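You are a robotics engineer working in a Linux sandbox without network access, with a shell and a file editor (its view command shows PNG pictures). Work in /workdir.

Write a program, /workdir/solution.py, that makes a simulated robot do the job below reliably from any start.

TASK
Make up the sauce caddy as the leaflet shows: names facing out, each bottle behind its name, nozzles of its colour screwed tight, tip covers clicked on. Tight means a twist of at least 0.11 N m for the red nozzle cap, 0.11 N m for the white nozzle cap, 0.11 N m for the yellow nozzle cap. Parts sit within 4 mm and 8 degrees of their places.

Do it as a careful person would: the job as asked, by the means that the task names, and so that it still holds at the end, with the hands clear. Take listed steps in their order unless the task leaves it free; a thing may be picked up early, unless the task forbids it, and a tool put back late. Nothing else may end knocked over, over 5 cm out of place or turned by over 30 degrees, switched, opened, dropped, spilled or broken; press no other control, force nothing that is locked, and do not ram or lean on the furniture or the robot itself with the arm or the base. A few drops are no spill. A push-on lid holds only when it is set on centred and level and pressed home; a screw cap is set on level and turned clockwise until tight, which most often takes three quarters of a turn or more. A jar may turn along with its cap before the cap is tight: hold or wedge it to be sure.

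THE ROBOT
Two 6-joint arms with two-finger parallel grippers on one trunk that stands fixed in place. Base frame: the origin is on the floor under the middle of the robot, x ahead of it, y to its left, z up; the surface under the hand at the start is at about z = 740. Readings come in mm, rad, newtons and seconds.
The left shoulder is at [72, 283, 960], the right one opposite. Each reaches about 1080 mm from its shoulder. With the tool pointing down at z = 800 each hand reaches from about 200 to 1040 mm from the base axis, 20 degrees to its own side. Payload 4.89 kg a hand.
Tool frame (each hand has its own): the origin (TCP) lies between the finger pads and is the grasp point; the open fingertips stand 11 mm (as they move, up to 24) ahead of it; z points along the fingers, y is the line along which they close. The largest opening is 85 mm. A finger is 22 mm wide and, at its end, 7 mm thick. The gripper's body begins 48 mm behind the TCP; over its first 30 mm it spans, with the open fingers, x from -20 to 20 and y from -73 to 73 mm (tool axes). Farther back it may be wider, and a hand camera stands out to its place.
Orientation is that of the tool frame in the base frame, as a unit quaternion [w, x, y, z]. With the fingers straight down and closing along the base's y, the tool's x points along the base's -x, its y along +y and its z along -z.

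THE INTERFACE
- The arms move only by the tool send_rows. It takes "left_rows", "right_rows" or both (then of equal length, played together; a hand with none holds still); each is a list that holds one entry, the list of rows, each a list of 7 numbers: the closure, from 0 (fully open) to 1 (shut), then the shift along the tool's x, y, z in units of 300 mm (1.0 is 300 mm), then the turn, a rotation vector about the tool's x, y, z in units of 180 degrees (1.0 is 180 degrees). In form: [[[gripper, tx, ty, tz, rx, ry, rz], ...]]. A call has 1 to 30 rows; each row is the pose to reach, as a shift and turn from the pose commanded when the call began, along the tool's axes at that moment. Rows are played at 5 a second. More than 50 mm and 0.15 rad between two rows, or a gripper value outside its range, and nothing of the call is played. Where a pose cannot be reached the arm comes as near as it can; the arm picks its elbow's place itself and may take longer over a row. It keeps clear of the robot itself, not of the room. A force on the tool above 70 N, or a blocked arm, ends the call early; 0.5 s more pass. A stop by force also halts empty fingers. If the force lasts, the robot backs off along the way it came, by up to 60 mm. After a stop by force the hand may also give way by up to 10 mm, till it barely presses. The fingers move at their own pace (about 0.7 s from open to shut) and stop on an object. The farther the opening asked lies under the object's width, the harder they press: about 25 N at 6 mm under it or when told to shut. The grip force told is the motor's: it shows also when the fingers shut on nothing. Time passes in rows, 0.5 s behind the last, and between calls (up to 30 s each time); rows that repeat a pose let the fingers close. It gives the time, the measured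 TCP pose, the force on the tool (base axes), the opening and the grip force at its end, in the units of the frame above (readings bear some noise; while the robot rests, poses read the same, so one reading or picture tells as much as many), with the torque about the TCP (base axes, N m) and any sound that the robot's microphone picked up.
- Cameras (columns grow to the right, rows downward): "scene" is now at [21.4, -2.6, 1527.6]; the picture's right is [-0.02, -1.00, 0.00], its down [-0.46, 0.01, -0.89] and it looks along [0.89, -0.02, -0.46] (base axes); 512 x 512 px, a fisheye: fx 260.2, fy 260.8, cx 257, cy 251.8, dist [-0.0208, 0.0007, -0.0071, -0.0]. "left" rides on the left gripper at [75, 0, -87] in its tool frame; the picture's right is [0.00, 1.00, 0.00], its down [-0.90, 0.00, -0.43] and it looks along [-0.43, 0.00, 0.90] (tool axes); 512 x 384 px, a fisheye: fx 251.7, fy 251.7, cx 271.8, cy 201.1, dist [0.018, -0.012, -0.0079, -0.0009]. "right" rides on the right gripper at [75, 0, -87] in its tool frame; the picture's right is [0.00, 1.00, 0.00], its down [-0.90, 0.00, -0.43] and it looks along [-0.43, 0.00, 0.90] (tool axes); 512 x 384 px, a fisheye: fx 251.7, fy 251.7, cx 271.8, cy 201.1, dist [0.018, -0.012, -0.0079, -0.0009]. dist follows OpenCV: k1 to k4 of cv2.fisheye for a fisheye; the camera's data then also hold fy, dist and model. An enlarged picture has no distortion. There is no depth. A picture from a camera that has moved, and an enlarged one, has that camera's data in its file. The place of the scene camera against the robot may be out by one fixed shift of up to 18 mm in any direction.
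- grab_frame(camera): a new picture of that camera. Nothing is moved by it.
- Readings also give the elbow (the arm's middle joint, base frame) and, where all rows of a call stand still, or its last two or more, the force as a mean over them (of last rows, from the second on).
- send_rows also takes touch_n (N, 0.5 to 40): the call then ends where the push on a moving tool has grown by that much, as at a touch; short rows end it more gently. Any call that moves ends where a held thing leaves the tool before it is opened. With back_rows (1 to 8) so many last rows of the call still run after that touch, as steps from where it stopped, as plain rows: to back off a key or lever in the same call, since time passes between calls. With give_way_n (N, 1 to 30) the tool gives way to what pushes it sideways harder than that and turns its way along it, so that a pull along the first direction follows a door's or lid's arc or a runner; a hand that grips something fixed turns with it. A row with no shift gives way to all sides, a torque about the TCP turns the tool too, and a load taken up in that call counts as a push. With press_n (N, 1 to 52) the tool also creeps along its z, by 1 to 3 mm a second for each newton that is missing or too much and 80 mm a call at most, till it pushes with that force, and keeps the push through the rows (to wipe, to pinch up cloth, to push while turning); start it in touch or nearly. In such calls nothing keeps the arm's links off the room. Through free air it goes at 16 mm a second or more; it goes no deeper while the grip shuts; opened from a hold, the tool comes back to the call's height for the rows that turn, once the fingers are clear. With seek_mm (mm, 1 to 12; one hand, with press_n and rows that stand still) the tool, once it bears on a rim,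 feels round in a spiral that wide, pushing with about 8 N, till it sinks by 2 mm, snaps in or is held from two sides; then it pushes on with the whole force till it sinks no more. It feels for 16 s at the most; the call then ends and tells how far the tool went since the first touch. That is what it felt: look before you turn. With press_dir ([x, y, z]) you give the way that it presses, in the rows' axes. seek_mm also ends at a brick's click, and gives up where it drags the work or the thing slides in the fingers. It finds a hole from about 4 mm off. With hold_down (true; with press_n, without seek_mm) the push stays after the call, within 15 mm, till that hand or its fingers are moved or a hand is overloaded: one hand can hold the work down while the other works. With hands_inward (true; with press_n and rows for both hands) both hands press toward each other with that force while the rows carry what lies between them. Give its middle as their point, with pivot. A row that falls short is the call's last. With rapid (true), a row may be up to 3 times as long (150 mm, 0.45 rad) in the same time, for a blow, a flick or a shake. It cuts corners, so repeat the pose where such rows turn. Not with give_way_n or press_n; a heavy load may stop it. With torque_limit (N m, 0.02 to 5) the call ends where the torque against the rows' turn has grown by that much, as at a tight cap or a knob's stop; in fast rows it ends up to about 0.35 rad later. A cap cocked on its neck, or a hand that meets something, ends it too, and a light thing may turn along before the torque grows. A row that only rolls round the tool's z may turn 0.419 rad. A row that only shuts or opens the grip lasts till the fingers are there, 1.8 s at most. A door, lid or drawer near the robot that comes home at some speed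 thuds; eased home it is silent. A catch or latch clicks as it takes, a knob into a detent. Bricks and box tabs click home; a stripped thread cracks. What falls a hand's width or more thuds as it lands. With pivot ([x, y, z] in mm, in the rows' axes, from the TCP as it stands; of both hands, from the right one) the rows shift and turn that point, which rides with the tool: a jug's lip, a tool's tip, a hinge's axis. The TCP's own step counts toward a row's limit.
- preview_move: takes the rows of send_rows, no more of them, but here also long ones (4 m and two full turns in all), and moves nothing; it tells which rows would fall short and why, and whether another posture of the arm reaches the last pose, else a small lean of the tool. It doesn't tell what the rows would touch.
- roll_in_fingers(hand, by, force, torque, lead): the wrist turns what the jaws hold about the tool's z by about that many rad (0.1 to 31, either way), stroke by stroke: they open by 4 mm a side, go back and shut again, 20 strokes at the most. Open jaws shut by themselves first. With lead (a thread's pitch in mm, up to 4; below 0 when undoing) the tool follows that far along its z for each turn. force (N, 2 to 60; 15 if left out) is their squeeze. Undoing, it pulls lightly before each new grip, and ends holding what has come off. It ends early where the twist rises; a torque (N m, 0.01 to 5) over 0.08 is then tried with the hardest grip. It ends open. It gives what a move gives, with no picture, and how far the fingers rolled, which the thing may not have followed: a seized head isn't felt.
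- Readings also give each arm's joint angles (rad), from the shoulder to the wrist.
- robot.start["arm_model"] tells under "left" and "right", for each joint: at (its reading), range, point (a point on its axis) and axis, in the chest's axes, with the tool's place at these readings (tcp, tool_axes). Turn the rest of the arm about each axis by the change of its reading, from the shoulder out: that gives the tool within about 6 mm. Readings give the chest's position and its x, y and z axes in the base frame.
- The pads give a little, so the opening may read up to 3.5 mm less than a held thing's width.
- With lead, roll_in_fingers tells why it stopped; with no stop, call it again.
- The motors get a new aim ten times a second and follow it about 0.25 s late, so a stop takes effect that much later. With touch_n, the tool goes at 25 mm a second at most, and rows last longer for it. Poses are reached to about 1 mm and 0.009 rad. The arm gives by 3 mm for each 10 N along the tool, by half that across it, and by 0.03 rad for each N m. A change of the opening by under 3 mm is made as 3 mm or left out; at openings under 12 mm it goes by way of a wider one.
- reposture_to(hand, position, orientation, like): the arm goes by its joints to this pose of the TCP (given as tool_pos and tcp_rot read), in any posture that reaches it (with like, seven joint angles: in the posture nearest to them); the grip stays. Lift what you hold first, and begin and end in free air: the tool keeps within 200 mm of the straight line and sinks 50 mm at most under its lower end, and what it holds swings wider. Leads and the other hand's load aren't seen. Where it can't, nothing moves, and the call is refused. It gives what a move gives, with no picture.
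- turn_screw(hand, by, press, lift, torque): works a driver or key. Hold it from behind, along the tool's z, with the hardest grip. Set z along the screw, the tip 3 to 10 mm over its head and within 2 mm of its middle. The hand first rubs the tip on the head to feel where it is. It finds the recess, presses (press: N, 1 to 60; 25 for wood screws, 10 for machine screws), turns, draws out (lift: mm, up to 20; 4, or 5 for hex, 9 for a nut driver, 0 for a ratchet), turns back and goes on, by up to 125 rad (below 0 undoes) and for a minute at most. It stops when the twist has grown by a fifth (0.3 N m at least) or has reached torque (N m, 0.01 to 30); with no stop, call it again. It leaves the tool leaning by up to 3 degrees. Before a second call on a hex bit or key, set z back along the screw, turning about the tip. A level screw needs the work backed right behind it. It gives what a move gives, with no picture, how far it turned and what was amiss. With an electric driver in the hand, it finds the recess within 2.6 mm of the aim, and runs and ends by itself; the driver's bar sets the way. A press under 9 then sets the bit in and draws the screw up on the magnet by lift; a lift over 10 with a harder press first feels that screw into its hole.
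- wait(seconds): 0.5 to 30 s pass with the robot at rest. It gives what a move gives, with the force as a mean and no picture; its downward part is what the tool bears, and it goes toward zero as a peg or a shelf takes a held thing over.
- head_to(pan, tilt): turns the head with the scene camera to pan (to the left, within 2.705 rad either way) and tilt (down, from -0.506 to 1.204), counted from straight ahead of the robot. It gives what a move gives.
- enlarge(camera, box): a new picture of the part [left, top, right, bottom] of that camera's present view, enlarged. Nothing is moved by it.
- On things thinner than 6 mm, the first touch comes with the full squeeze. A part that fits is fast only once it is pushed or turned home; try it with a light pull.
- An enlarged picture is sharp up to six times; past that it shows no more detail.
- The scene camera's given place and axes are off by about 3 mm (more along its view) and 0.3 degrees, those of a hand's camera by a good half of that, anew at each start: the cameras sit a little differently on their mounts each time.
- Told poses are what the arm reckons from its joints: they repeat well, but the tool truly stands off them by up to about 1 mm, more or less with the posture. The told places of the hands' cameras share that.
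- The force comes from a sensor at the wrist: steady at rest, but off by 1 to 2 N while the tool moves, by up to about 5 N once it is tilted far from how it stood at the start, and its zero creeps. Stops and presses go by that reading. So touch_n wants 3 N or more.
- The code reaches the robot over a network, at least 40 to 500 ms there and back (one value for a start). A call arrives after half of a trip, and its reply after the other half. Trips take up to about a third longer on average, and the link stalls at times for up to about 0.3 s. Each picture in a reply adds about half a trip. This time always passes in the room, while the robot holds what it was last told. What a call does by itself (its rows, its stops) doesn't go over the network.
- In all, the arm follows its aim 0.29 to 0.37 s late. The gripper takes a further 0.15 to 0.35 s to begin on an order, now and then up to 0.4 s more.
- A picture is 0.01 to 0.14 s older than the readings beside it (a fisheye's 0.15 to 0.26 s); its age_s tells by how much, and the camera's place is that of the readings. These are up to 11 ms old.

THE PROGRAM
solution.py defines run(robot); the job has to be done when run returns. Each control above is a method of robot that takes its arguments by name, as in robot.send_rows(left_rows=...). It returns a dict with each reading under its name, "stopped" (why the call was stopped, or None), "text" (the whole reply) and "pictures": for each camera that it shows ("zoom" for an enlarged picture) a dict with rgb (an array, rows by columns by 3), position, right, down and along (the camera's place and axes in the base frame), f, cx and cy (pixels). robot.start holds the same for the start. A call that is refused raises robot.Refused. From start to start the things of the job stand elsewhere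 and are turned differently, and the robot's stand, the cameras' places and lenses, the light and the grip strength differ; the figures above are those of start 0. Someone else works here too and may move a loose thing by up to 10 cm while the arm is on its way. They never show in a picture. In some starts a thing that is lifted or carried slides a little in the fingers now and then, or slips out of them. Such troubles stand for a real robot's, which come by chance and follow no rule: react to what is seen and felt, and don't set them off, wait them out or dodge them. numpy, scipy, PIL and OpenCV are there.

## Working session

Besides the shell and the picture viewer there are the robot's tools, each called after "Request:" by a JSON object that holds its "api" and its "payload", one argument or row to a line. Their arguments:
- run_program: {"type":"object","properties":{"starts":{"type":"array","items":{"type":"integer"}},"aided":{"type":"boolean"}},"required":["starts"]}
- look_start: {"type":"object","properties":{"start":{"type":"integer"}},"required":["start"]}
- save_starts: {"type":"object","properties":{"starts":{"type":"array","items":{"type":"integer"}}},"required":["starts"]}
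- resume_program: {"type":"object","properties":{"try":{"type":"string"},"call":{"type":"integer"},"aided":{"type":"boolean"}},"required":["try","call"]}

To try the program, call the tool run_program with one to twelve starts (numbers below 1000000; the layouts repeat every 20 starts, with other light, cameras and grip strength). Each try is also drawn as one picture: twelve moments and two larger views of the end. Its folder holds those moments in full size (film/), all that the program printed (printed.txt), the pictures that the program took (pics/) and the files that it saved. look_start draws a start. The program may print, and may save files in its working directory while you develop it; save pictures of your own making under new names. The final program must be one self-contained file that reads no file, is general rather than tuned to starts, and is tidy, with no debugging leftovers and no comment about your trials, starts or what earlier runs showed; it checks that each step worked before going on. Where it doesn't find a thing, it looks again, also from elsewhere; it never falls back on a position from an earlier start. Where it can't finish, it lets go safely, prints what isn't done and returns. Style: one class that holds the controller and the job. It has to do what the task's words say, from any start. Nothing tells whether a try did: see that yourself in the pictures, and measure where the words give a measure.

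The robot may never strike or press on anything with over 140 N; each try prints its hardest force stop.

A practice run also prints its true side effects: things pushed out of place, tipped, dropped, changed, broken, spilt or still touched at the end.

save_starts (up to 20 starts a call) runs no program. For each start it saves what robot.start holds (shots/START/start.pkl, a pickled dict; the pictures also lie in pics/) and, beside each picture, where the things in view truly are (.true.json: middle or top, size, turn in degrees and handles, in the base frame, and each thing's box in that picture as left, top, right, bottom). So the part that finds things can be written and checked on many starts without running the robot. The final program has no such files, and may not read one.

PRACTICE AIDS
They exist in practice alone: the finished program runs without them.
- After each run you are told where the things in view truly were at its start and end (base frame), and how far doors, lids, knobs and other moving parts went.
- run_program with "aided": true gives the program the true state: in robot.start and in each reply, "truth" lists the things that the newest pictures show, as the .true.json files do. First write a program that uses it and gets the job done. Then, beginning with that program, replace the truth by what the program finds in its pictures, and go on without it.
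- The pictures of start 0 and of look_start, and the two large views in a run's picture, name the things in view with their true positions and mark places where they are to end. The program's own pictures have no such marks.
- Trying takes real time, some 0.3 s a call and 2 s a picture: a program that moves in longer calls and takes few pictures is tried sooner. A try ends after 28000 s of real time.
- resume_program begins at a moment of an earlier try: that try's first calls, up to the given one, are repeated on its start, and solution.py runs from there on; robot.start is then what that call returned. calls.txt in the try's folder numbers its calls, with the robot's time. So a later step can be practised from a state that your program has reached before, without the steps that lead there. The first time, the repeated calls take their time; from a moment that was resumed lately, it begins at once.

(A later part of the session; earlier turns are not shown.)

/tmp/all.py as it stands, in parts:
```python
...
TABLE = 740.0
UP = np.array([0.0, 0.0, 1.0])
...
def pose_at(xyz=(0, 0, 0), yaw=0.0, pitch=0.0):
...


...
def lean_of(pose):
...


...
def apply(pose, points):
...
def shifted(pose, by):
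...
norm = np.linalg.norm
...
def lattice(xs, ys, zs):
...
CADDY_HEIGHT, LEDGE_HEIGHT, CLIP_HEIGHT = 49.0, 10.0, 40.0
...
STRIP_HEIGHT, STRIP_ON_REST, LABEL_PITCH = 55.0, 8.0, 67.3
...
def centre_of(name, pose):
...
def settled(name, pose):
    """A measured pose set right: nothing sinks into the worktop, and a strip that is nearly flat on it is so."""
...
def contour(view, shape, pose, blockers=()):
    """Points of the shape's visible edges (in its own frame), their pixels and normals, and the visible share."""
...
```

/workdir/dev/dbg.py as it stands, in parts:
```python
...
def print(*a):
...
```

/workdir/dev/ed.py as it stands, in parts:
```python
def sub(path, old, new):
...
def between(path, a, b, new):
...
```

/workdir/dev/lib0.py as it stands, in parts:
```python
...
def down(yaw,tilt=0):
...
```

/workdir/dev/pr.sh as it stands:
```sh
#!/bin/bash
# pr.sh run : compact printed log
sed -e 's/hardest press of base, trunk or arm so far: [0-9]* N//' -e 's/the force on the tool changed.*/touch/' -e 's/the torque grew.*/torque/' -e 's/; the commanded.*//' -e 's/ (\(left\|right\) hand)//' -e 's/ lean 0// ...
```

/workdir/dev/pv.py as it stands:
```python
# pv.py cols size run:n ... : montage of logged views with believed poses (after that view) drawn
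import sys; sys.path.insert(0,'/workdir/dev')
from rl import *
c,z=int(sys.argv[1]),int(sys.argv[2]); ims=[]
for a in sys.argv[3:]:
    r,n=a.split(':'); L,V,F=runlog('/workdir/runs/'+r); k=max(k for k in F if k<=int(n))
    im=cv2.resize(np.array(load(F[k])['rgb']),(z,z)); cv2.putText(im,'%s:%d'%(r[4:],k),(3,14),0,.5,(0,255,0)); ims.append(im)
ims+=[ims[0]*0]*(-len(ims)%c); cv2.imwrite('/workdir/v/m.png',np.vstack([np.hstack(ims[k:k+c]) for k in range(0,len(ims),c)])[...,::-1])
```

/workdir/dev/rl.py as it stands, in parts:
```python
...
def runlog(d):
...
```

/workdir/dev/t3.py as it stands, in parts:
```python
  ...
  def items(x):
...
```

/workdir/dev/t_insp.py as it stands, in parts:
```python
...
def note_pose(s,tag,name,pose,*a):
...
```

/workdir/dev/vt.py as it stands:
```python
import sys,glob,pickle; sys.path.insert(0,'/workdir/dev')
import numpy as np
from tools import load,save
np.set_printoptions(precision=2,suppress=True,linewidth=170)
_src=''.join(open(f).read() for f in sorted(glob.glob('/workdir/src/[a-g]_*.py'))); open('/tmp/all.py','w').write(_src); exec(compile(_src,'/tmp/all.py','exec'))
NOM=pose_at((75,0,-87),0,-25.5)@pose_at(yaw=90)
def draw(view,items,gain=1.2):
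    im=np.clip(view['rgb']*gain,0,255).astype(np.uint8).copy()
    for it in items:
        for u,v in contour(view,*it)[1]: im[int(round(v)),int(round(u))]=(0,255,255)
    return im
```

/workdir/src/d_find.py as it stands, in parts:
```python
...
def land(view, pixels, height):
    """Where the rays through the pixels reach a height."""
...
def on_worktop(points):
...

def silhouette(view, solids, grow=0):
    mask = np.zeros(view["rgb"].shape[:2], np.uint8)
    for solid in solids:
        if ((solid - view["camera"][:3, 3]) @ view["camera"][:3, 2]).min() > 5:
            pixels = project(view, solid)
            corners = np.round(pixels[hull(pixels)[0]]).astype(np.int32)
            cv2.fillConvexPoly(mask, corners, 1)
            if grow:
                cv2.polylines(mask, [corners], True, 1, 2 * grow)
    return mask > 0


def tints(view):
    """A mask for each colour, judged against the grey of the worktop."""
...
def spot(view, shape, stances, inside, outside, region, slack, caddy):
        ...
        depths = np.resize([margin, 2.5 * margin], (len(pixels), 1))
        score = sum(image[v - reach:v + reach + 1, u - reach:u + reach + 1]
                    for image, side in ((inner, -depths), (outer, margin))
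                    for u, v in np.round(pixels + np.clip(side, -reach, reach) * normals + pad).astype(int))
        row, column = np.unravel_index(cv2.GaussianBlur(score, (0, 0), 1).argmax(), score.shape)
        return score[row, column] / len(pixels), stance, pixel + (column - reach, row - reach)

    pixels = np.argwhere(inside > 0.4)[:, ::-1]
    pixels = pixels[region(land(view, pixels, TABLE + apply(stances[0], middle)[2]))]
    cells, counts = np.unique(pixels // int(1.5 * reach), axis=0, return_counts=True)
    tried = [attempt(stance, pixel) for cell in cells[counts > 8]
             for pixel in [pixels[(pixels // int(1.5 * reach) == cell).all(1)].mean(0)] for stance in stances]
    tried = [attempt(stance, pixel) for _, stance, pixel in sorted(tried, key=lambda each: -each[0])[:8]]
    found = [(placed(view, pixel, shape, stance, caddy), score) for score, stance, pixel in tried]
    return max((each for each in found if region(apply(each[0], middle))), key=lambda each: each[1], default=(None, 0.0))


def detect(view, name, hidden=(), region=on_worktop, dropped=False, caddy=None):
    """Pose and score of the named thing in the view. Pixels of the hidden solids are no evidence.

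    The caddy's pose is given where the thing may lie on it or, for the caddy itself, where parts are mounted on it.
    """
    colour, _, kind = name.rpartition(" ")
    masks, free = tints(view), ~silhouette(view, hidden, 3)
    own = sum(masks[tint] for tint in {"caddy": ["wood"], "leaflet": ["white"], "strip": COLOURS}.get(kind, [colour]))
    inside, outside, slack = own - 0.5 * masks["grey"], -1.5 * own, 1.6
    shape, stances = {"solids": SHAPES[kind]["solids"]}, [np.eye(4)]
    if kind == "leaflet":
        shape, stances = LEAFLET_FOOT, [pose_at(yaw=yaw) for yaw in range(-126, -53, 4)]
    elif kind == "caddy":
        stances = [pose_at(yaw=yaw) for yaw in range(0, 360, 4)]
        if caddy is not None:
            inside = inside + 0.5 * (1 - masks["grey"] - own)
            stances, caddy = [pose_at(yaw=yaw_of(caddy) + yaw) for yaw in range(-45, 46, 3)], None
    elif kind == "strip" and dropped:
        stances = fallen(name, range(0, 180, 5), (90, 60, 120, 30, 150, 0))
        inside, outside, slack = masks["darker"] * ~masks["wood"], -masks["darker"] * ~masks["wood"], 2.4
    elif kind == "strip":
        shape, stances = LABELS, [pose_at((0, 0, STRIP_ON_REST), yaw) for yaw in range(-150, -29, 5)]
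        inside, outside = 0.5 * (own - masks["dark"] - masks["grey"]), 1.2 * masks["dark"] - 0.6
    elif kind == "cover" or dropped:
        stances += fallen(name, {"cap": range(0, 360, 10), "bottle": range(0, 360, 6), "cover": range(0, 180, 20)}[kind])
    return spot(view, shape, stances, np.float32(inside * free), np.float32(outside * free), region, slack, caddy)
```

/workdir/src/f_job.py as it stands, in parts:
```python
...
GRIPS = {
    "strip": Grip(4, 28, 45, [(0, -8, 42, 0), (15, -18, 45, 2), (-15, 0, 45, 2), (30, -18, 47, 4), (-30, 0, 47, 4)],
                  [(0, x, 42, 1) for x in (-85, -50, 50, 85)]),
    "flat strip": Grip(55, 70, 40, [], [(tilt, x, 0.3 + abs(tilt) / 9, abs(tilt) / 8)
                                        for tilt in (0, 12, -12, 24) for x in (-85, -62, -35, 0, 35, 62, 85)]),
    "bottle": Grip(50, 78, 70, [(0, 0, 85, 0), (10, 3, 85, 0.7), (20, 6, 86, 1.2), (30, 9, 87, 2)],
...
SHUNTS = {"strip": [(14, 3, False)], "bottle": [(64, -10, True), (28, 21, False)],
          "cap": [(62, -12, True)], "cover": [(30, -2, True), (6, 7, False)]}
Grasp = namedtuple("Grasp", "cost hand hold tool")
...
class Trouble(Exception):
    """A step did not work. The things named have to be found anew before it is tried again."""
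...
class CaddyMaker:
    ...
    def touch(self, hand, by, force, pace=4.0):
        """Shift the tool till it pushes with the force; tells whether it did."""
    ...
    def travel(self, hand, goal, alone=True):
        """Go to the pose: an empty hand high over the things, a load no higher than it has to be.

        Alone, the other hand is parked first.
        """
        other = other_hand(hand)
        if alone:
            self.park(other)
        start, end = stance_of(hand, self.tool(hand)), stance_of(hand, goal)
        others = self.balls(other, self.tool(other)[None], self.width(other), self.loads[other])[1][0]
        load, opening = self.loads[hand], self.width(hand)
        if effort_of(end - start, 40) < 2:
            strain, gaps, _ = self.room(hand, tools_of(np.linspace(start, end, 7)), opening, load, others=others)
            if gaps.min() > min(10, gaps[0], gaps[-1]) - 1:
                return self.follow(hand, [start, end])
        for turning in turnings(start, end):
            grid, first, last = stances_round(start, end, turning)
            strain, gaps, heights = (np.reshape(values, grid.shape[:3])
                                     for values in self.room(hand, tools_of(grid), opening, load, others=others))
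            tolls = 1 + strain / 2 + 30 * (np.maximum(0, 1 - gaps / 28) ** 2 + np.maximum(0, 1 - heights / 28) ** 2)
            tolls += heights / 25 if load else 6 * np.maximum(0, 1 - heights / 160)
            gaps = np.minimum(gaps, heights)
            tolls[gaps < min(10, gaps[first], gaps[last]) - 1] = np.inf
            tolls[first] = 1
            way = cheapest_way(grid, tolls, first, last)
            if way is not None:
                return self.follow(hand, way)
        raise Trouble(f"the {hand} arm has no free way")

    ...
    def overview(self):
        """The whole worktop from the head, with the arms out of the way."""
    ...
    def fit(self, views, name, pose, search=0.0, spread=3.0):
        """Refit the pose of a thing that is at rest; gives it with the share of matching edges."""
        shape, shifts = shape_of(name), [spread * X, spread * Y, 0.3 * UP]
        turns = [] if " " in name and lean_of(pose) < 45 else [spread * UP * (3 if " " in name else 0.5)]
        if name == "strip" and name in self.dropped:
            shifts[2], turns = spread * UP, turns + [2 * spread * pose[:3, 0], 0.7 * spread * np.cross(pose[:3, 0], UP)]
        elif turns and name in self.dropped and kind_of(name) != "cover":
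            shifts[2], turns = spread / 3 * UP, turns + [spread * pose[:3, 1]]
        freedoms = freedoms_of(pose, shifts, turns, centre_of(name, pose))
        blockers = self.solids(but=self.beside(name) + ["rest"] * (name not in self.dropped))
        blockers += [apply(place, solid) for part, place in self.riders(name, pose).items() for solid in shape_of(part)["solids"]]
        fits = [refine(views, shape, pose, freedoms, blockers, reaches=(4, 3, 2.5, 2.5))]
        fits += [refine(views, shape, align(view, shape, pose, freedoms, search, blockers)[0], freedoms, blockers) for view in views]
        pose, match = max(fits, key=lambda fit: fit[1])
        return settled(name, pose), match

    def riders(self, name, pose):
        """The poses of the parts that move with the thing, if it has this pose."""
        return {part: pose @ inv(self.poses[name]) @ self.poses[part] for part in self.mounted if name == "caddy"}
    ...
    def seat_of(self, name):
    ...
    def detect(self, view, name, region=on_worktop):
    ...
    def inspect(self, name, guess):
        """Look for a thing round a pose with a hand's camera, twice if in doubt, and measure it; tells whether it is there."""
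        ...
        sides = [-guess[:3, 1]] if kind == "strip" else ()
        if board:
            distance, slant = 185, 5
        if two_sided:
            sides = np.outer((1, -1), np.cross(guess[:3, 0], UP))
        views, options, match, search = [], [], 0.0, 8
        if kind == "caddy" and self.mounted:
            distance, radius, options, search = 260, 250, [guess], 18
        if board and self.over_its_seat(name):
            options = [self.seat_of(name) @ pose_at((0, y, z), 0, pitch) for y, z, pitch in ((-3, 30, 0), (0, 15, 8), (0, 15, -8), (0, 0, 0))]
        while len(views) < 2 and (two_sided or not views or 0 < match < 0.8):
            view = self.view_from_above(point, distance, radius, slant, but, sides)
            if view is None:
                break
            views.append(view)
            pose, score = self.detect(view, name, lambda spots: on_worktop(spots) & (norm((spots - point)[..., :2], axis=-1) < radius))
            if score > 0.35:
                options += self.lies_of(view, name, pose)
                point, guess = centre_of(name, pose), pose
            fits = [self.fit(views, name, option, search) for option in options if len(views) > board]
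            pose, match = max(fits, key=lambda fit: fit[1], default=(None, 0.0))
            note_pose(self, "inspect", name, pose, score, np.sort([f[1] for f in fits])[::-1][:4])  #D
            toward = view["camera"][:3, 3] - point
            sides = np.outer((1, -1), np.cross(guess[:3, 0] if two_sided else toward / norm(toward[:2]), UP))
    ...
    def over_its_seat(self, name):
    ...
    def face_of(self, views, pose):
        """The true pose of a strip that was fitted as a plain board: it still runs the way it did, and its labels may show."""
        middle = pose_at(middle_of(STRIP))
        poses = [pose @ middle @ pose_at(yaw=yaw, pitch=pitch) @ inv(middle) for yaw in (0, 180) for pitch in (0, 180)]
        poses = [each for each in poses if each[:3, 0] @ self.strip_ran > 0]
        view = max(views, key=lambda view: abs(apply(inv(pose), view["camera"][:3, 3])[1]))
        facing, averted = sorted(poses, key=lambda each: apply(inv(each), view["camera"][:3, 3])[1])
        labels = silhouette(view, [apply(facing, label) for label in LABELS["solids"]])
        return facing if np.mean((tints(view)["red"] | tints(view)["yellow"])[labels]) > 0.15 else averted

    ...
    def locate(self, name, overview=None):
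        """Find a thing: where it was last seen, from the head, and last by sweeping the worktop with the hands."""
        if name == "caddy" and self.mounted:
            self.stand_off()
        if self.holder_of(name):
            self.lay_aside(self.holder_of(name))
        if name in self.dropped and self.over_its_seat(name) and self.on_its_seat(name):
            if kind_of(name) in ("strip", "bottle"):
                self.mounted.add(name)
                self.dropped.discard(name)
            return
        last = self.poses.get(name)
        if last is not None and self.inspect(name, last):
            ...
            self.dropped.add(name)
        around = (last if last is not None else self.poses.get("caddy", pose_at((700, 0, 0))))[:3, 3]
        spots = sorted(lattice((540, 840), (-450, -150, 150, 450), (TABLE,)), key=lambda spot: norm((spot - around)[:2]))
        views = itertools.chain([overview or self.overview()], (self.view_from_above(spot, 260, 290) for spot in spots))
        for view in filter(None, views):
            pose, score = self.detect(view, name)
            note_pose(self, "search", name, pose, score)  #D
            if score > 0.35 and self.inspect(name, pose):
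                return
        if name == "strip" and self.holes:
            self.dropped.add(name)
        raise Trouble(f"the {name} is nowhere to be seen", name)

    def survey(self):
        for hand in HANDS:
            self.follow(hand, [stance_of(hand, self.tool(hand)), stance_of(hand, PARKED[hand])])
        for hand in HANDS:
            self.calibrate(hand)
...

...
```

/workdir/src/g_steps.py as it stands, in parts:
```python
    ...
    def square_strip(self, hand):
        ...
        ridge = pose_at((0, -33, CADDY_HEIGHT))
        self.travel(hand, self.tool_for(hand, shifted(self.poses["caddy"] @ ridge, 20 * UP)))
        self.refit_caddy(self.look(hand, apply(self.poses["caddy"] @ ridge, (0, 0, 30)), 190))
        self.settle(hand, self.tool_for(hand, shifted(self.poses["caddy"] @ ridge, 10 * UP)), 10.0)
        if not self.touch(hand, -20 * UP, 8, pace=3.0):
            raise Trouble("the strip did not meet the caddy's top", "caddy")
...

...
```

```bash
cd /workdir; p(){ bash dev/pr.sh $1 | awk -v a=$2 -v b=$3 '{n=substr($1,2)+0} n>=a && n<=b' | cut -c1-200; }; echo == 41; p 023_start41 128 190;  echo == 58; p 023_start58 47 104; echo == 47; p 023_start47 474 528
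```

```text
== 41
#128    left {'touch_n': 6} [819.8, 241.7, 845.9] F [0.1, -0.2, 0.3] T [0.02, 0.04, -0.01] w 78.00
#133    left {'touch_n': 3} [642.9, 29.6, 883.5] F [0.2, 1.1, -1.0] T [-0.1, 0.25, -0.08] w 49.60 stopped in row 15: touch
#135 DROPPED red bottle [643.2  29.3 944.2]
#136 Trouble: the red bottle slipped.
#141 inspect red bottle [570.1  24.2 766. ] yaw -177.4 lean 89 0.65 [0.97 0.65 0.34] TRUE [569.0, 25.0, 765.0] yaw 93.0 tilt 90 err [ 1.1 -0.8  1. ]
#141 fetch red bottle inf None
#141 shunt red bottle left 64 [610.41  26.01 772.71   2.57  15.  ] [-112.58   65.      0.      0.      0.  ]
#144    left {'touch_n': 4} [610.0, 26.1, 772.3] F [0.3, 0.7, 0.9] T [-0.1, 0.08, 0.0] w 64.00
#151 inspect red bottle [457.9  86.5 766. ] yaw -177.6 lean 91 0.83 [0.98 0.68 0.34] TRUE [458.0, 87.0, 765.0] yaw 92.0 tilt 90 err [-0.1 -0.5  1. ]
#151 fetch red bottle inf None
#151 relay red bottle 2.49 [520.29  71.05 822.48] right (5, 0) [446.28  86.01 771.93 182.44 -31.34]
#156 pick red bottle [457.1  86.4 767.1] yaw -177.6 lean 88 0.98 TRUE [458.0, 87.0, 765.0] yaw 92.0 tilt 90 err [-0.9 -0.6  2.1]
#161    right {'touch_n': 6} [444.8, 86.2, 774.2] F [1.3, -1.5, 1.7] T [0.19, 0.26, 0.02] w 78.50
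#166    right {'touch_n': 3.5} [520.1, 71.7, 823.9] F [1.4, -0.8, -0.1] T [-0.12, 0.24, 0.03] w 49.60 stopped in row 10: touch
#171 inspect red bottle [525.2  76.1 811. ] yaw 0.0 0.86 [0.94 0.1  0.09] err [-0.8 -0.9  0. ]
#171 fetch red bottle 0.02 ('right', (0, 0), array([525.22,  76.07, 845.96,  40.  ,   0.  ]))
#174 pick red bottle [525.5  76.3 811. ] yaw 0.0 0.99 err [-0.5 -0.7  0. ]
#179    right {'touch_n': 6} [526.0, 76.3, 846.7] F [1.0, 0.1, 0.6] T [-0.03, 0.15, 0.0] w 78.00
#182    right {'touch_n': 4} [675.5, -137.6, 918.7] F [0.2, -0.1, -2.4] T [0.0, 0.04, 0.0] w 49.60
#183 in hand red bottle moved [ 0.35 -0.11 -0.81] 0.35 [0.99 0.98 0.98 0.81 0.8  0.99]
#183 refit caddy [690.3 -60.7 764.5] yaw 89.4 0.09 err [-43.5 -10.7   0.5] dyaw 4.4
#183 Trouble: the caddy is not where it was.
#185    right {'touch_n': 4} [549.0, -425.5, 914.6] F [1.0, 0.8, -2.0] T [-0.13, 0.14, 0.0] w 49.60
#186    right {'touch_n': 4} [450.1, -649.8, 1120.5] F [0.7, -0.3, -3.3] T [0.02, 0.1, -0.02] w 49.60
#188 inspect caddy [735.3 -51.1 764.5] yaw 85.3 0.53 [0.95 0.21] err [ 1.5 -1.1  0.5] dyaw 0.3
#190 inspect caddy [734.5 -51.  764.5] yaw 84.9 0.69 [0.88 0.88 0.86] err [ 0.7 -1.   0.5] dyaw -0.1
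== 58
#47 SPOILT square_strip
#48 DROPPED strip [ 839.9 -143.2  858.7]
#49 Trouble: the strip slipped.
#54 inspect strip NONE
#56 inspect strip [ 875.7 -200.1  756.1] yaw -92.3 lean 121 0.49 [0.79 0.75 0.74 0.57] err [ 16.7  -4.1 -10.9] dyaw -0.3 WRONGLEAN
#56 hand over right (5, 180) [ 878.27 -138.18  760.37   87.59   -0.07] [ 700.    0. 1030.   30.   90.] (0, 180)
#59 pick strip [ 876.4 -206.4  757.8] yaw -92.6 lean 55 0.84 err [ 17.4 -10.4  -9.2] dyaw -0.6 WRONGLEAN
#64    right {'touch_n': 6} [879.5, -144.5, 760.3] F [-0.4, 0.8, -0.2] T [-0.13, -0.04, 0.01] w 70.40
#67 Trouble: the fingers missed the strip.
#70 inspect strip NONE
#72 inspect strip [ 866.6 -196.5  746.7] yaw 80.4 lean 82 0.60 [0.89 0.88 0.86 0.85] TRUE [865.0, -197.0, 746.0] yaw -99.0 tilt 81 err [1.6 0.5 0.7]
#72 hand over right (0, 0) [ 879.63 -112.52  760.93  -98.82    0.11] [ 700.    0. 1090.   45.   90.] (0, 0)
#76 pick strip [ 865.4 -197.7  746.9] yaw -97.9 lean 80 0.98 TRUE [865.0, -197.0, 746.0] yaw -99.0 tilt 81 err [ 0.4 -0.7  0.9]
#81    right {'touch_n': 6} [879.2, -113.3, 761.2] F [0.4, 0.3, 0.0] T [-0.03, 0.06, 0.02] w 70.10
#92    left {'touch_n': 4} [678.2, 32.2, 1167.5] F [-1.2, 3.5, -2.6] T [-0.1, -0.37, -0.26] w 40.30
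#99 refit caddy [754.  -37.3 764.5] yaw -89.8 0.40 err [41.8  0.7  0.5] dyaw -1.8
#99 Trouble: the caddy is not where it was.
== 47
#476 DROPPED yellow cover [637.2  24.6 988. ]
#477 Trouble: the yellow cover slipped.
#482 on seat yellow cover [642.7  29.4 924. ] yaw -96.9 0.24 [ 2.14 -5.89 -0.06] err [ 19.7  27.4 126. ]
#484 on seat yellow cover [644.1  27.6 924. ] yaw -96.9 0.22 [ 3.79 -4.3  -0.02] err [ 21.1  25.6 126. ]
#486 inspect yellow cover [623.3   2.7 798.8] yaw 0.0 0.42 [0.98 0.65 0.62 0.6 ] err [0.3 0.7 0.8]
#486 fetch yellow cover inf None
#486 shunt yellow cover right 6 [614.01  -5.1  826.83  40.    30.  ] [ 37.5  -64.95   0.     0.     0.  ]
#489    right {'touch_n': 4} [614.7, -5.3, 831.1] F [0.1, 0.3, -0.6] T [-0.03, -0.04, -0.01] w 6.10 stopped in row 14: touch
#495 inspect yellow cover NONE
#499 search yellow cover [849.7  22.9 747.1] yaw 0.0 lean 90 0.88 err [224.7  22.9 -50.9] WRONGLEAN
#503 inspect yellow cover NONE
#505 search yellow cover NONE
#509 search yellow cover [625.8  -0.1 798.5] yaw 0.0 0.40 err [ 0.8 -0.1  0.5]
#511 inspect yellow cover NONE
#513 search yellow cover [624.3   3.2 798.5] yaw 0.0 1.00 err [-0.7  3.2  0.5]
#515 inspect yellow cover NONE
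#518 search yellow cover NONE
#521 search yellow cover NONE
#523 search yellow cover NONE
#526 search yellow cover NONE
#528 search yellow cover NONE
#528 Trouble: the yellow cover is nowhere to be seen.
```

```bash
cd /workdir; python dev/pv.py 4 420 023_start28:52 023_start28:54 023_start28:66 023_start12:93 023_start12:110 023_start58:54 023_start58:56 023_start58:72 023_start47:486 023_start47:495 023_start47:513 023_start47:515; python - <<'E'
import sys; sys.path.insert(0,'dev')
from rl import *
for r,a,b in (('023_start41',0,200),('023_start58',40,110)):
    L,V,F=runlog('runs/'+r); last=None
    for n,v in V.items():
        t=v['truth'].get('caddy')
        if a<=n<=b and t and (last is None or norm(np.subtract(t['centre'],last))>4): print(r,n,t['centre'],t['yaw']); last=t['centre']
E
```

```text
023_start41 13 [721.0, -146.0, 764.0] 92.0
023_start41 55 [719.0, -62.0, 764.0] 80.0
023_start41 85 [735.0, -50.0, 764.0] 85.0
023_start58 40 [803.0, -12.0, 764.0] -94.0
023_start58 54 [712.0, -38.0, 764.0] -88.0
```

View /workdir/v/m.png

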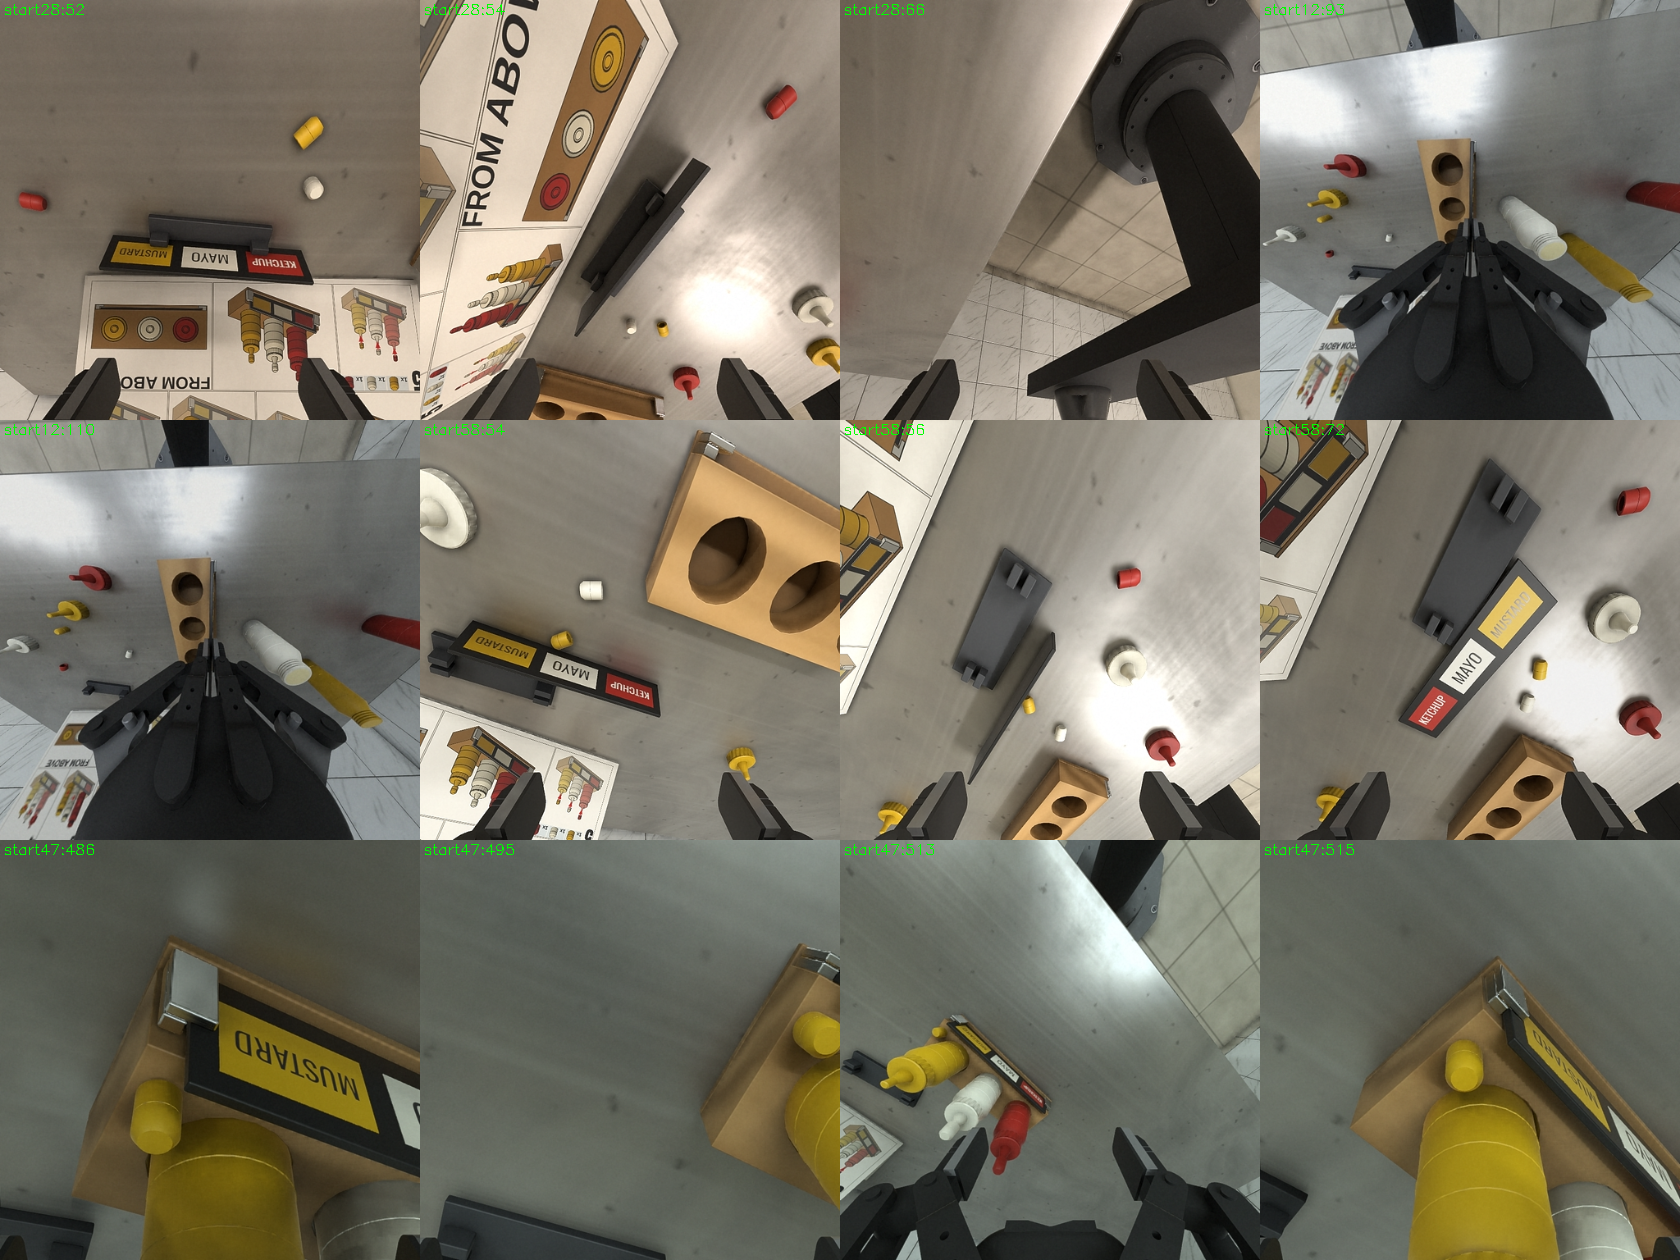

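```bash
cd /workdir; python - <<'E'
import sys; sys.path.insert(0,'dev')
from rl import *
np.set_printoptions(precision=1,suppress=True,linewidth=200)
for r,a,b in (('023_start41',46,56),('023_start58',46,55),('023_start12',66,98)):
    L,V,F=runlog('runs/'+r); print(r)
    for n in range(a,b):
        name,k,o=L[n]
        if 'left_tool_pos' not in o or name=='enlarge':
            t={x['name']:(x['centre'],x['yaw'],x['tilt']) for x in o.get('truth') or [] if x['name'] in('sauce caddy','name strip')}; print(n,name,t); continue
        h='left' if 'left_rows' in k else 'right'
        print(n,h,o[h+'_tool_pos'],o[h+'_contact_force'],o[h+'_grip_width'],[l[:90] for l in o['text'].split('\n') if 'hardest' in l or 'heard' in l])
E
```

```text
023_start41
46 right [799.4, -339.3, 813.3] [0.4, 0.3, 0.5] 4.0 []
47 right [799.2, -339.2, 854.8] [0.3, 0.3, -0.4] 4.0 []
48 right [640.6, -262.7, 844.2] [0.8, -0.6, -0.7] 4.0 []
49 right [625.6, -183.6, 885.5] [-0.1, 0.2, 0.0] 13.9 []
50 right [626.1, -183.6, 885.5] [0.6, 0.1, 0.1] 0.0 []
51 right [626.1, -183.6, 885.5] [0.6, -0.1, -0.1] 28.1 []
52 right [626.4, -183.6, 930.0] [0.4, 0.2, -0.8] 28.1 []
53 right [626.4, -183.6, 929.9] [0.6, 0.4, -0.7] 85.2 []
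54 right [578.4, -157.6, 945.9] [1.4, -1.5, 0.2] 85.2 []
55 enlarge {'sauce caddy': ([719.0, -62.0, 764.0], 80.0, 0), 'name strip': ([589.0, -215.0, 742.0], -12.0, 90)}
023_start58
46 right [906.9, -281.5, 813.7] [-0.1, 0.2, 0.0] 3.8 []
47 right [906.8, -282.2, 856.2] [-0.2, 0.4, -1.4] 3.8 []
48 right [839.9, -143.2, 858.7] [0.1, 0.0, -0.5] 14.1 []
49 right [839.9, -143.2, 858.2] [0.1, 0.0, -0.4] 0.0 []
50 right [839.9, -143.2, 858.2] [0.0, 0.3, -0.3] 28.2 []
51 right [839.2, -142.9, 903.4] [-0.3, 0.3, -1.0] 28.2 []
52 right [839.3, -142.9, 903.3] [0.0, 0.3, -0.8] 85.1 []
53 right [786.7, -155.7, 945.1] [-0.2, 0.5, 0.2] 85.1 []
54 enlarge {'sauce caddy': ([712.0, -38.0, 764.0], -88.0, 0), 'name strip': ([859.0, -196.0, 767.0], -92.0, 0)}
023_start12
66 right [827.5, -164.8, 786.1] [-0.4, 0.4, -0.8] 54.8 []
67 right [827.7, -166.6, 850.3] [-0.2, -0.2, -0.8] 54.8 []
68 right [700.1, -0.2, 1090.3] [3.2, 1.8, -0.6] 54.8 []
69 left [449.6, 649.4, 1120.6] [1.1, -0.4, -0.4] 40.5 []
70 left [651.1, 75.5, 999.0] [-2.0, 4.0, 0.0] 40.5 []
71 left [668.5, 57.7, 997.1] [-1.9, 4.0, 0.3] 40.5 []
72 left [667.6, 57.6, 997.1] [-1.9, 4.1, 0.6] 40.5 []
73 left [667.7, 58.5, 997.7] [-1.7, 3.9, -0.2] 40.5 []
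74 left [685.3, 40.9, 998.0] [-2.4, 4.1, 0.6] 40.5 []
75 left [685.2, 40.8, 997.7] [-2.3, 3.9, 0.5] 4.0 []
76 right [700.2, -0.1, 1090.1] [3.2, 1.9, -0.5] 75.2 []
77 right [664.7, -35.1, 1089.8] [3.1, 1.8, -0.1] 75.2 []
78 right [450.2, -650.1, 1120.8] [-0.2, -0.1, 0.2] 75.2 []
79 left [587.4, 122.8, 876.0] [0.9, -0.8, -0.5] 4.0 []
80 enlarge {'sauce caddy': ([620.0, 47.0, 764.0], 175.0, 0), 'name strip': ([599.0, 122.0, 840.0], 179.0, 15)}
81 right [450.3, -650.0, 1120.9] [0.5, -0.6, 0.0] 85.2 []
82 left [475.1, 436.6, 845.5] [1.0, -0.3, -0.9] 4.0 []
83 left [449.3, 649.3, 1120.9] [0.9, -0.2, -1.0] 4.0 []
84 right [567.2, 42.6, 944.7] [-0.6, 0.0, 0.6] 85.2 []
85 enlarge {'sauce caddy': ([620.0, 47.0, 764.0], 175.0, 0), 'name strip': ([461.0, 649.0, 1085.0], -180.0, 15)}
86 right [592.3, 97.7, 946.0] [0.8, -0.1, -0.4] 85.2 []
87 enlarge {'sauce caddy': ([620.0, 47.0, 764.0], 175.0, 0), 'name strip': ([461.0, 649.0, 1085.0], -180.0, 15)}
88 right [514.3, -310.6, 959.3] [-0.2, 0.1, -0.3] 85.2 []
89 right [451.4, -650.3, 1120.8] [0.2, 0.1, -0.1] 85.2 []
90 left [476.5, 550.6, 861.8] [1.1, -0.5, -0.5] 4.0 []
91 left [505.5, 268.5, 844.9] [1.1, 0.3, -0.7] 4.0 []
92 left [615.0, 75.4, 875.7] [0.4, 3.4, 0.2] 4.5 []
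93 enlarge {'sauce caddy': ([620.0, 44.0, 764.0], 176.0, 0), 'name strip': ([627.0, 75.0, 840.0], 173.0, 15)}
94 left [614.8, 72.8, 865.5] [0.7, 2.8, 0.9] 4.5 []
95 left [614.8, 73.1, 866.0] [0.6, 3.1, 0.4] 4.5 []
96 left [614.6, 72.5, 866.0] [0.5, 2.8, -0.2] 4.5 []
97 left [615.4, 72.5, 847.0] [0.8, 3.1, 0.0] 4.5 []
```

```bash
cd /workdir; cat > dev/t_strip.py <<'E'
# regression: first two-view inspection after each strip slip in the logged runs
import sys,time,re; sys.path.insert(0,'/workdir/dev')
from rl import *
import vt
vt.note=lambda *a:None
S=[]
vt.note_pose=lambda s,tag,name,pose,*a:S.append(a)
class R: start={}
class P(CaddyMaker):
    def __init__(s,vs):
        super().__init__(R()); s.vs=list(vs); s.v=v=vs[0]; s.poses=dict(v['poses'])
    def tool(s,h): return s.v['tools'][h][0]
    def width(s,h): return s.v['tools'][h][1]
    def view_from_above(s,*a):
        if s.vs: s.v=s.vs.pop(0); s.w=view(s.v); return s.w
cases=[]
for d in sorted(glob.glob('runs/0[12]*')):
    try: T=open(d+'/notes.txt').read().split('\n')
    except: continue
    if int(d[5:8])<18: continue
    ns=[(int(l.split()[0][1:]),l) for l in T if l.startswith('#')]
    on=False; got=[]
    for n,l in ns:
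        if 'Trouble' in l and 'strip' in l: on=True; got=[]
        elif on and 'inspect strip' in l:
            got.append(n)
            if len(got)==2: cases.append((d,got)); on=False
cases=[c for i,c in enumerate(cases) if sum(x[0]==c[0] for x in cases[:i])<2]
k,m=int(sys.argv[1]),int(sys.argv[2])
for d,ns in cases[k::m]:
    L,V,F=runlog(d); vs=[V[n] for n in ns]; p=P(vs); p.dropped.add('strip'); p.strip_ran=-Y; S.clear()
    if 'strip' not in p.poses: continue
    t=vs[-1]['truth']['strip']; ok=p.inspect('strip',p.poses['strip']); q=p.poses['strip']
    e=norm(centre_of('strip',q)-t['centre']); dl=min(abs(lean_of(q)-t['tilt']),abs(180-lean_of(q)-t['tilt']))
    print(d[5:],ns,'OK ' if ok and e<4 and dl<10 else 'none' if not ok else 'WRONG','err %.0f lean %.0f/%d'%(e,lean_of(q),t['tilt']),t['centre'],[round(float(s[0]),2) for s in S],S[-1][1].round(2),flush=True)
E
export OMP_NUM_THREADS=1; python - <<'E'
import sys; sys.path.insert(0,'dev')
from ed import *
sub('d_find.py','''    pixels = pixels[region(land(view, pixels, TABLE + apply(stances[0], middle)[2]))]
''','''    floors = [TABLE] + [TABLE + CADDY_HEIGHT] * (caddy is not None)
    pixels = pixels[np.any([region(land(view, pixels, floor + apply(stances[0], middle)[2])) for floor in floors], 0)]
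''')
sub('d_find.py','''        inside, outside, slack = masks["darker"] * ~masks["wood"], -masks["darker"] * ~masks["wood"], 2.4''',
'''        board = masks["darker"] * ~masks["wood"]
        inside, outside, slack = np.maximum(board, 0.7 * (masks["red"] | masks["yellow"])), -board, 2.4''')
sub('f_job.py','''        if board and self.over_its_seat(name):
            options = [self.seat_of(name) @ pose_at((0, y, z), 0, pitch) for y, z, pitch in ((-3, 30, 0), (0, 15, 8), (0, 15, -8), (0, 0, 0))]
''','''        if board and self.over_its_seat(name):
            options = [self.seat_of(name) @ pose_at((0, y, z), 0, pitch)
                       for y, z, pitch in ((-3, 30, 0), (0, 15, 8), (0, 15, -8), (0, 0, 0))]
        elif board and "rest" in self.poses and norm((guess - self.poses["rest"])[:2, 3]) < 30:
            options = [shifted(self.poses["rest"], height * UP) for height in (STRIP_ON_REST, 26)]
''')
sub('f_job.py','''        pose, match = max(fits, key=lambda fit: fit[1])
        return settled(name, pose), match
''','''        pose, match = max(fits, key=lambda fit: fit[1])
        if name in self.dropped:
            match *= min(1, max(contour(view, shape, pose, blockers)[3] for view in views) / 0.5)
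        return settled(name, pose), match
''')
sub('f_job.py','''np.mean((tints(view)["red"] | tints(view)["yellow"])[labels]) > 0.15 else averted''','''(tints(view)["red"] | tints(view)["yellow"])[labels].sum() > 0.15 * labels.sum() else averted''')
between('f_job.py','''        around = (last if last is not None''','''    def survey(self)''','''        around = (last if last is not None else self.poses.get("caddy", pose_at((700, 0, 0))))[:3, 3]
        region = within(around, 300) if name == "strip" and name in self.dropped else on_worktop
        spots = sorted(lattice((540, 840), (-450, -150, 150, 450), (TABLE,)), key=lambda spot: norm((spot - around)[:2]))
        views = itertools.chain([overview or self.overview()], (self.view_from_above(spot, 260, 290) for spot in spots))
        for view in filter(None, views):
            pose, score = self.detect(view, name, region)
            note_pose(self, "search", name, pose, score)  #D
            if score > 0.35 and self.inspect(name, pose):
                return
        if last is not None:
            self.poses[name] = last
        if name == "strip" and self.holes:
            self.dropped.add(name)
        raise Trouble(f"the {name} is nowhere to be seen", name)

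''')
sub('f_job.py','''self.detect(view, name, lambda spots: on_worktop(spots) & (norm((spots - point)[..., :2], axis=-1) < radius))''','''self.detect(view, name, within(point, radius))''')
sub('d_find.py','''def silhouette(''','''def within(centre, radius):
    return lambda points: on_worktop(points) & (norm((points - centre)[..., :2], axis=-1) < radius)


def silhouette(''')
sub('f_job.py','"cover": [(30, -2, True), (6, 7, False)]}','"cover": [(30, -2, True), (19, 1, True), (6, 7, False)]}')
# strip that hangs askew
sub('f_job.py','''        load, opening = self.loads[hand], self.width(hand)
''','''        load, opening = self.loads[hand], self.width(hand)
        if load and load.grip is GRIPS["strip"]:  # One end may have swung down.
            load = load._replace(pose=shifted(load.pose, 20 * UP))
''')
sub('g_steps.py','''shifted(self.poses["caddy"] @ ridge, 20 * UP)''','''shifted(self.poses["caddy"] @ ridge, 45 * UP)''')
sub('g_steps.py','''shifted(self.poses["caddy"] @ ridge, 10 * UP)), 10.0)
        if not self.touch(hand, -20 * UP, 8, pace=3.0):''','''shifted(self.poses["caddy"] @ ridge, 38 * UP)), 10.0)
        if not self.touch(hand, -48 * UP, 8, pace=3.0):''')
E
(timeout 570 python dev/t_strip.py 0 2 > /tmp/s0.txt 2>&1 & timeout 570 python dev/t_strip.py 1 2 > /tmp/s1.txt 2>&1; wait); cat /tmp/s0.txt /tmp/s1.txt | sort
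```

```text
018_start1 [69, 71] OK  err 1 lean 180/0 [759.0, -144.0, 776.0] [0.57, 0.4] [0.99 0.96 0.88 0.83]
018_start1 [88, 90] OK  err 1 lean 179/0 [745.0, -144.0, 776.0] [0.54, 0.46] [0.97 0.69 0.66 0.64]
019_start1 [52, 54] OK  err 4 lean 5/4 [799.0, -347.0, 775.0] [0.86, 0.36] [0.88 0.71 0.71 0.71]
020_start28 [54, 57] OK  err 1 lean 90/90 [689.0, -152.0, 742.0] [0.93, 0.87] [1. 1. 1. 1.]
020_start40 [55, 57] OK  err 3 lean 167/15 [747.0, -88.0, 767.0] [0.56, 0.84] [0.85 0.83 0.75 0.74]
020_start41 [55, 57] OK  err 1 lean 90/90 [586.0, -198.0, 742.0] [0.86, 0.86] [0.97 0.97 0.97 0.97]
020_start47 [53, 55] OK  err 2 lean 92/90 [658.0, 46.0, 791.0] [0.87, 0.53] [0.91 0.91 0.91 0.9 ]
020_start47 [86, 88] none err 371 lean 25/90 [658.0, 46.0, 791.0] [0.0, 0.0] []
020_start55 [54, 56] OK  err 1 lean 1/0 [690.0, -279.0, 767.0] [0.65, 0.6] [0.85 0.84 0.84 0.84]
020_start58 [54, 56] OK  err 2 lean 4/0 [853.0, -201.0, 767.0] [0.47, 0.52] [0.85 0.82 0.77 0.76]
023_start12 [54, 56] OK  err 1 lean 90/90 [804.0, -248.0, 742.0] [0.88, 0.79] [0.91 0.91 0.91 0.91]
023_start16 [54, 57] OK  err 1 lean 90/90 [619.0, -158.0, 742.0] [0.95, 0.99] [0.97 0.97 0.97 0.97]
023_start16 [74, 76] OK  err 1 lean 90/90 [615.0, -160.0, 742.0] [0.82, 0.81] [0.97 0.94 0.94 0.92]
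023_start25 [54, 56] OK  err 1 lean 87/87 [845.0, -355.0, 751.0] [0.59, 0.55] [0.89 0.88 0.88 0.88]
023_start28 [52, 54] OK  err 1 lean 0/0 [866.0, -183.0, 775.0] [0.19, 0.4] [0.9  0.81 0.69 0.65]
023_start28 [56, 58] none err 152 lean 58/0 [866.0, -183.0, 775.0] [0.29, 0.32] []
023_start40 [55, 57] OK  err 3 lean 179/0 [742.0, -97.0, 767.0] [0.58, 0.79] [0.76 0.76 0.74 0.73]
023_start41 [55, 57] WRONG err 51 lean 90/90 [589.0, -215.0, 742.0] [0.71, 0.74] [0.77 0.75 0.74 0.69]
023_start47 [53, 55] OK  err 1 lean 90/90 [738.0, 34.0, 742.0] [0.71, 0.91] [0.98 0.98 0.98 0.98]
023_start55 [54, 56] OK  err 2 lean 1/0 [692.0, -284.0, 767.0] [0.64, 0.63] [0.84 0.81 0.8  0.78]
023_start58 [54, 56] WRONG err 20 lean 59/0 [859.0, -196.0, 767.0] [0.56, 0.49] [0.79 0.75 0.74 0.74]
023_start58 [70, 72] OK  err 2 lean 82/81 [865.0, -197.0, 746.0] [0.65, 0.62] [0.89 0.87 0.86 0.85]
```

```bash
cd /workdir; ls; wc -l src/*; cat mkd.sh; cat dev/mockall.sh
```

```text
__pycache__
dev
mk.sh
mkd.sh
mont.py
pics
runs
shots
solution.py
src
start0
summ.py
v
  112 src/a_geom.py
   99 src/b_shapes.py
  177 src/c_vision.py
  144 src/d_find.py
  173 src/e_reach.py
  820 src/f_job.py
  300 src/g_steps.py
 1825 total
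#!/bin/bash
# debug build: mkd.sh [extra python lines]
cat src/[a-g]_*.py dev/dbg.py > solution.py; echo "$1" >> solution.py; python -m py_compile solution.py
#!/bin/bash
cd /workdir; export OMP_NUM_THREADS=1 OPENBLAS_NUM_THREADS=1
python dev/mock.py 0 1 2 3 4 5 6 7 8 9 $@ > /tmp/m0.txt 2>&1 &  python dev/mock.py 10 11 12 13 14 15 16 17 18 19 $@ > /tmp/m1.txt 2>&1; wait; cat /tmp/m0.txt /tmp/m1.txt | uniq
```

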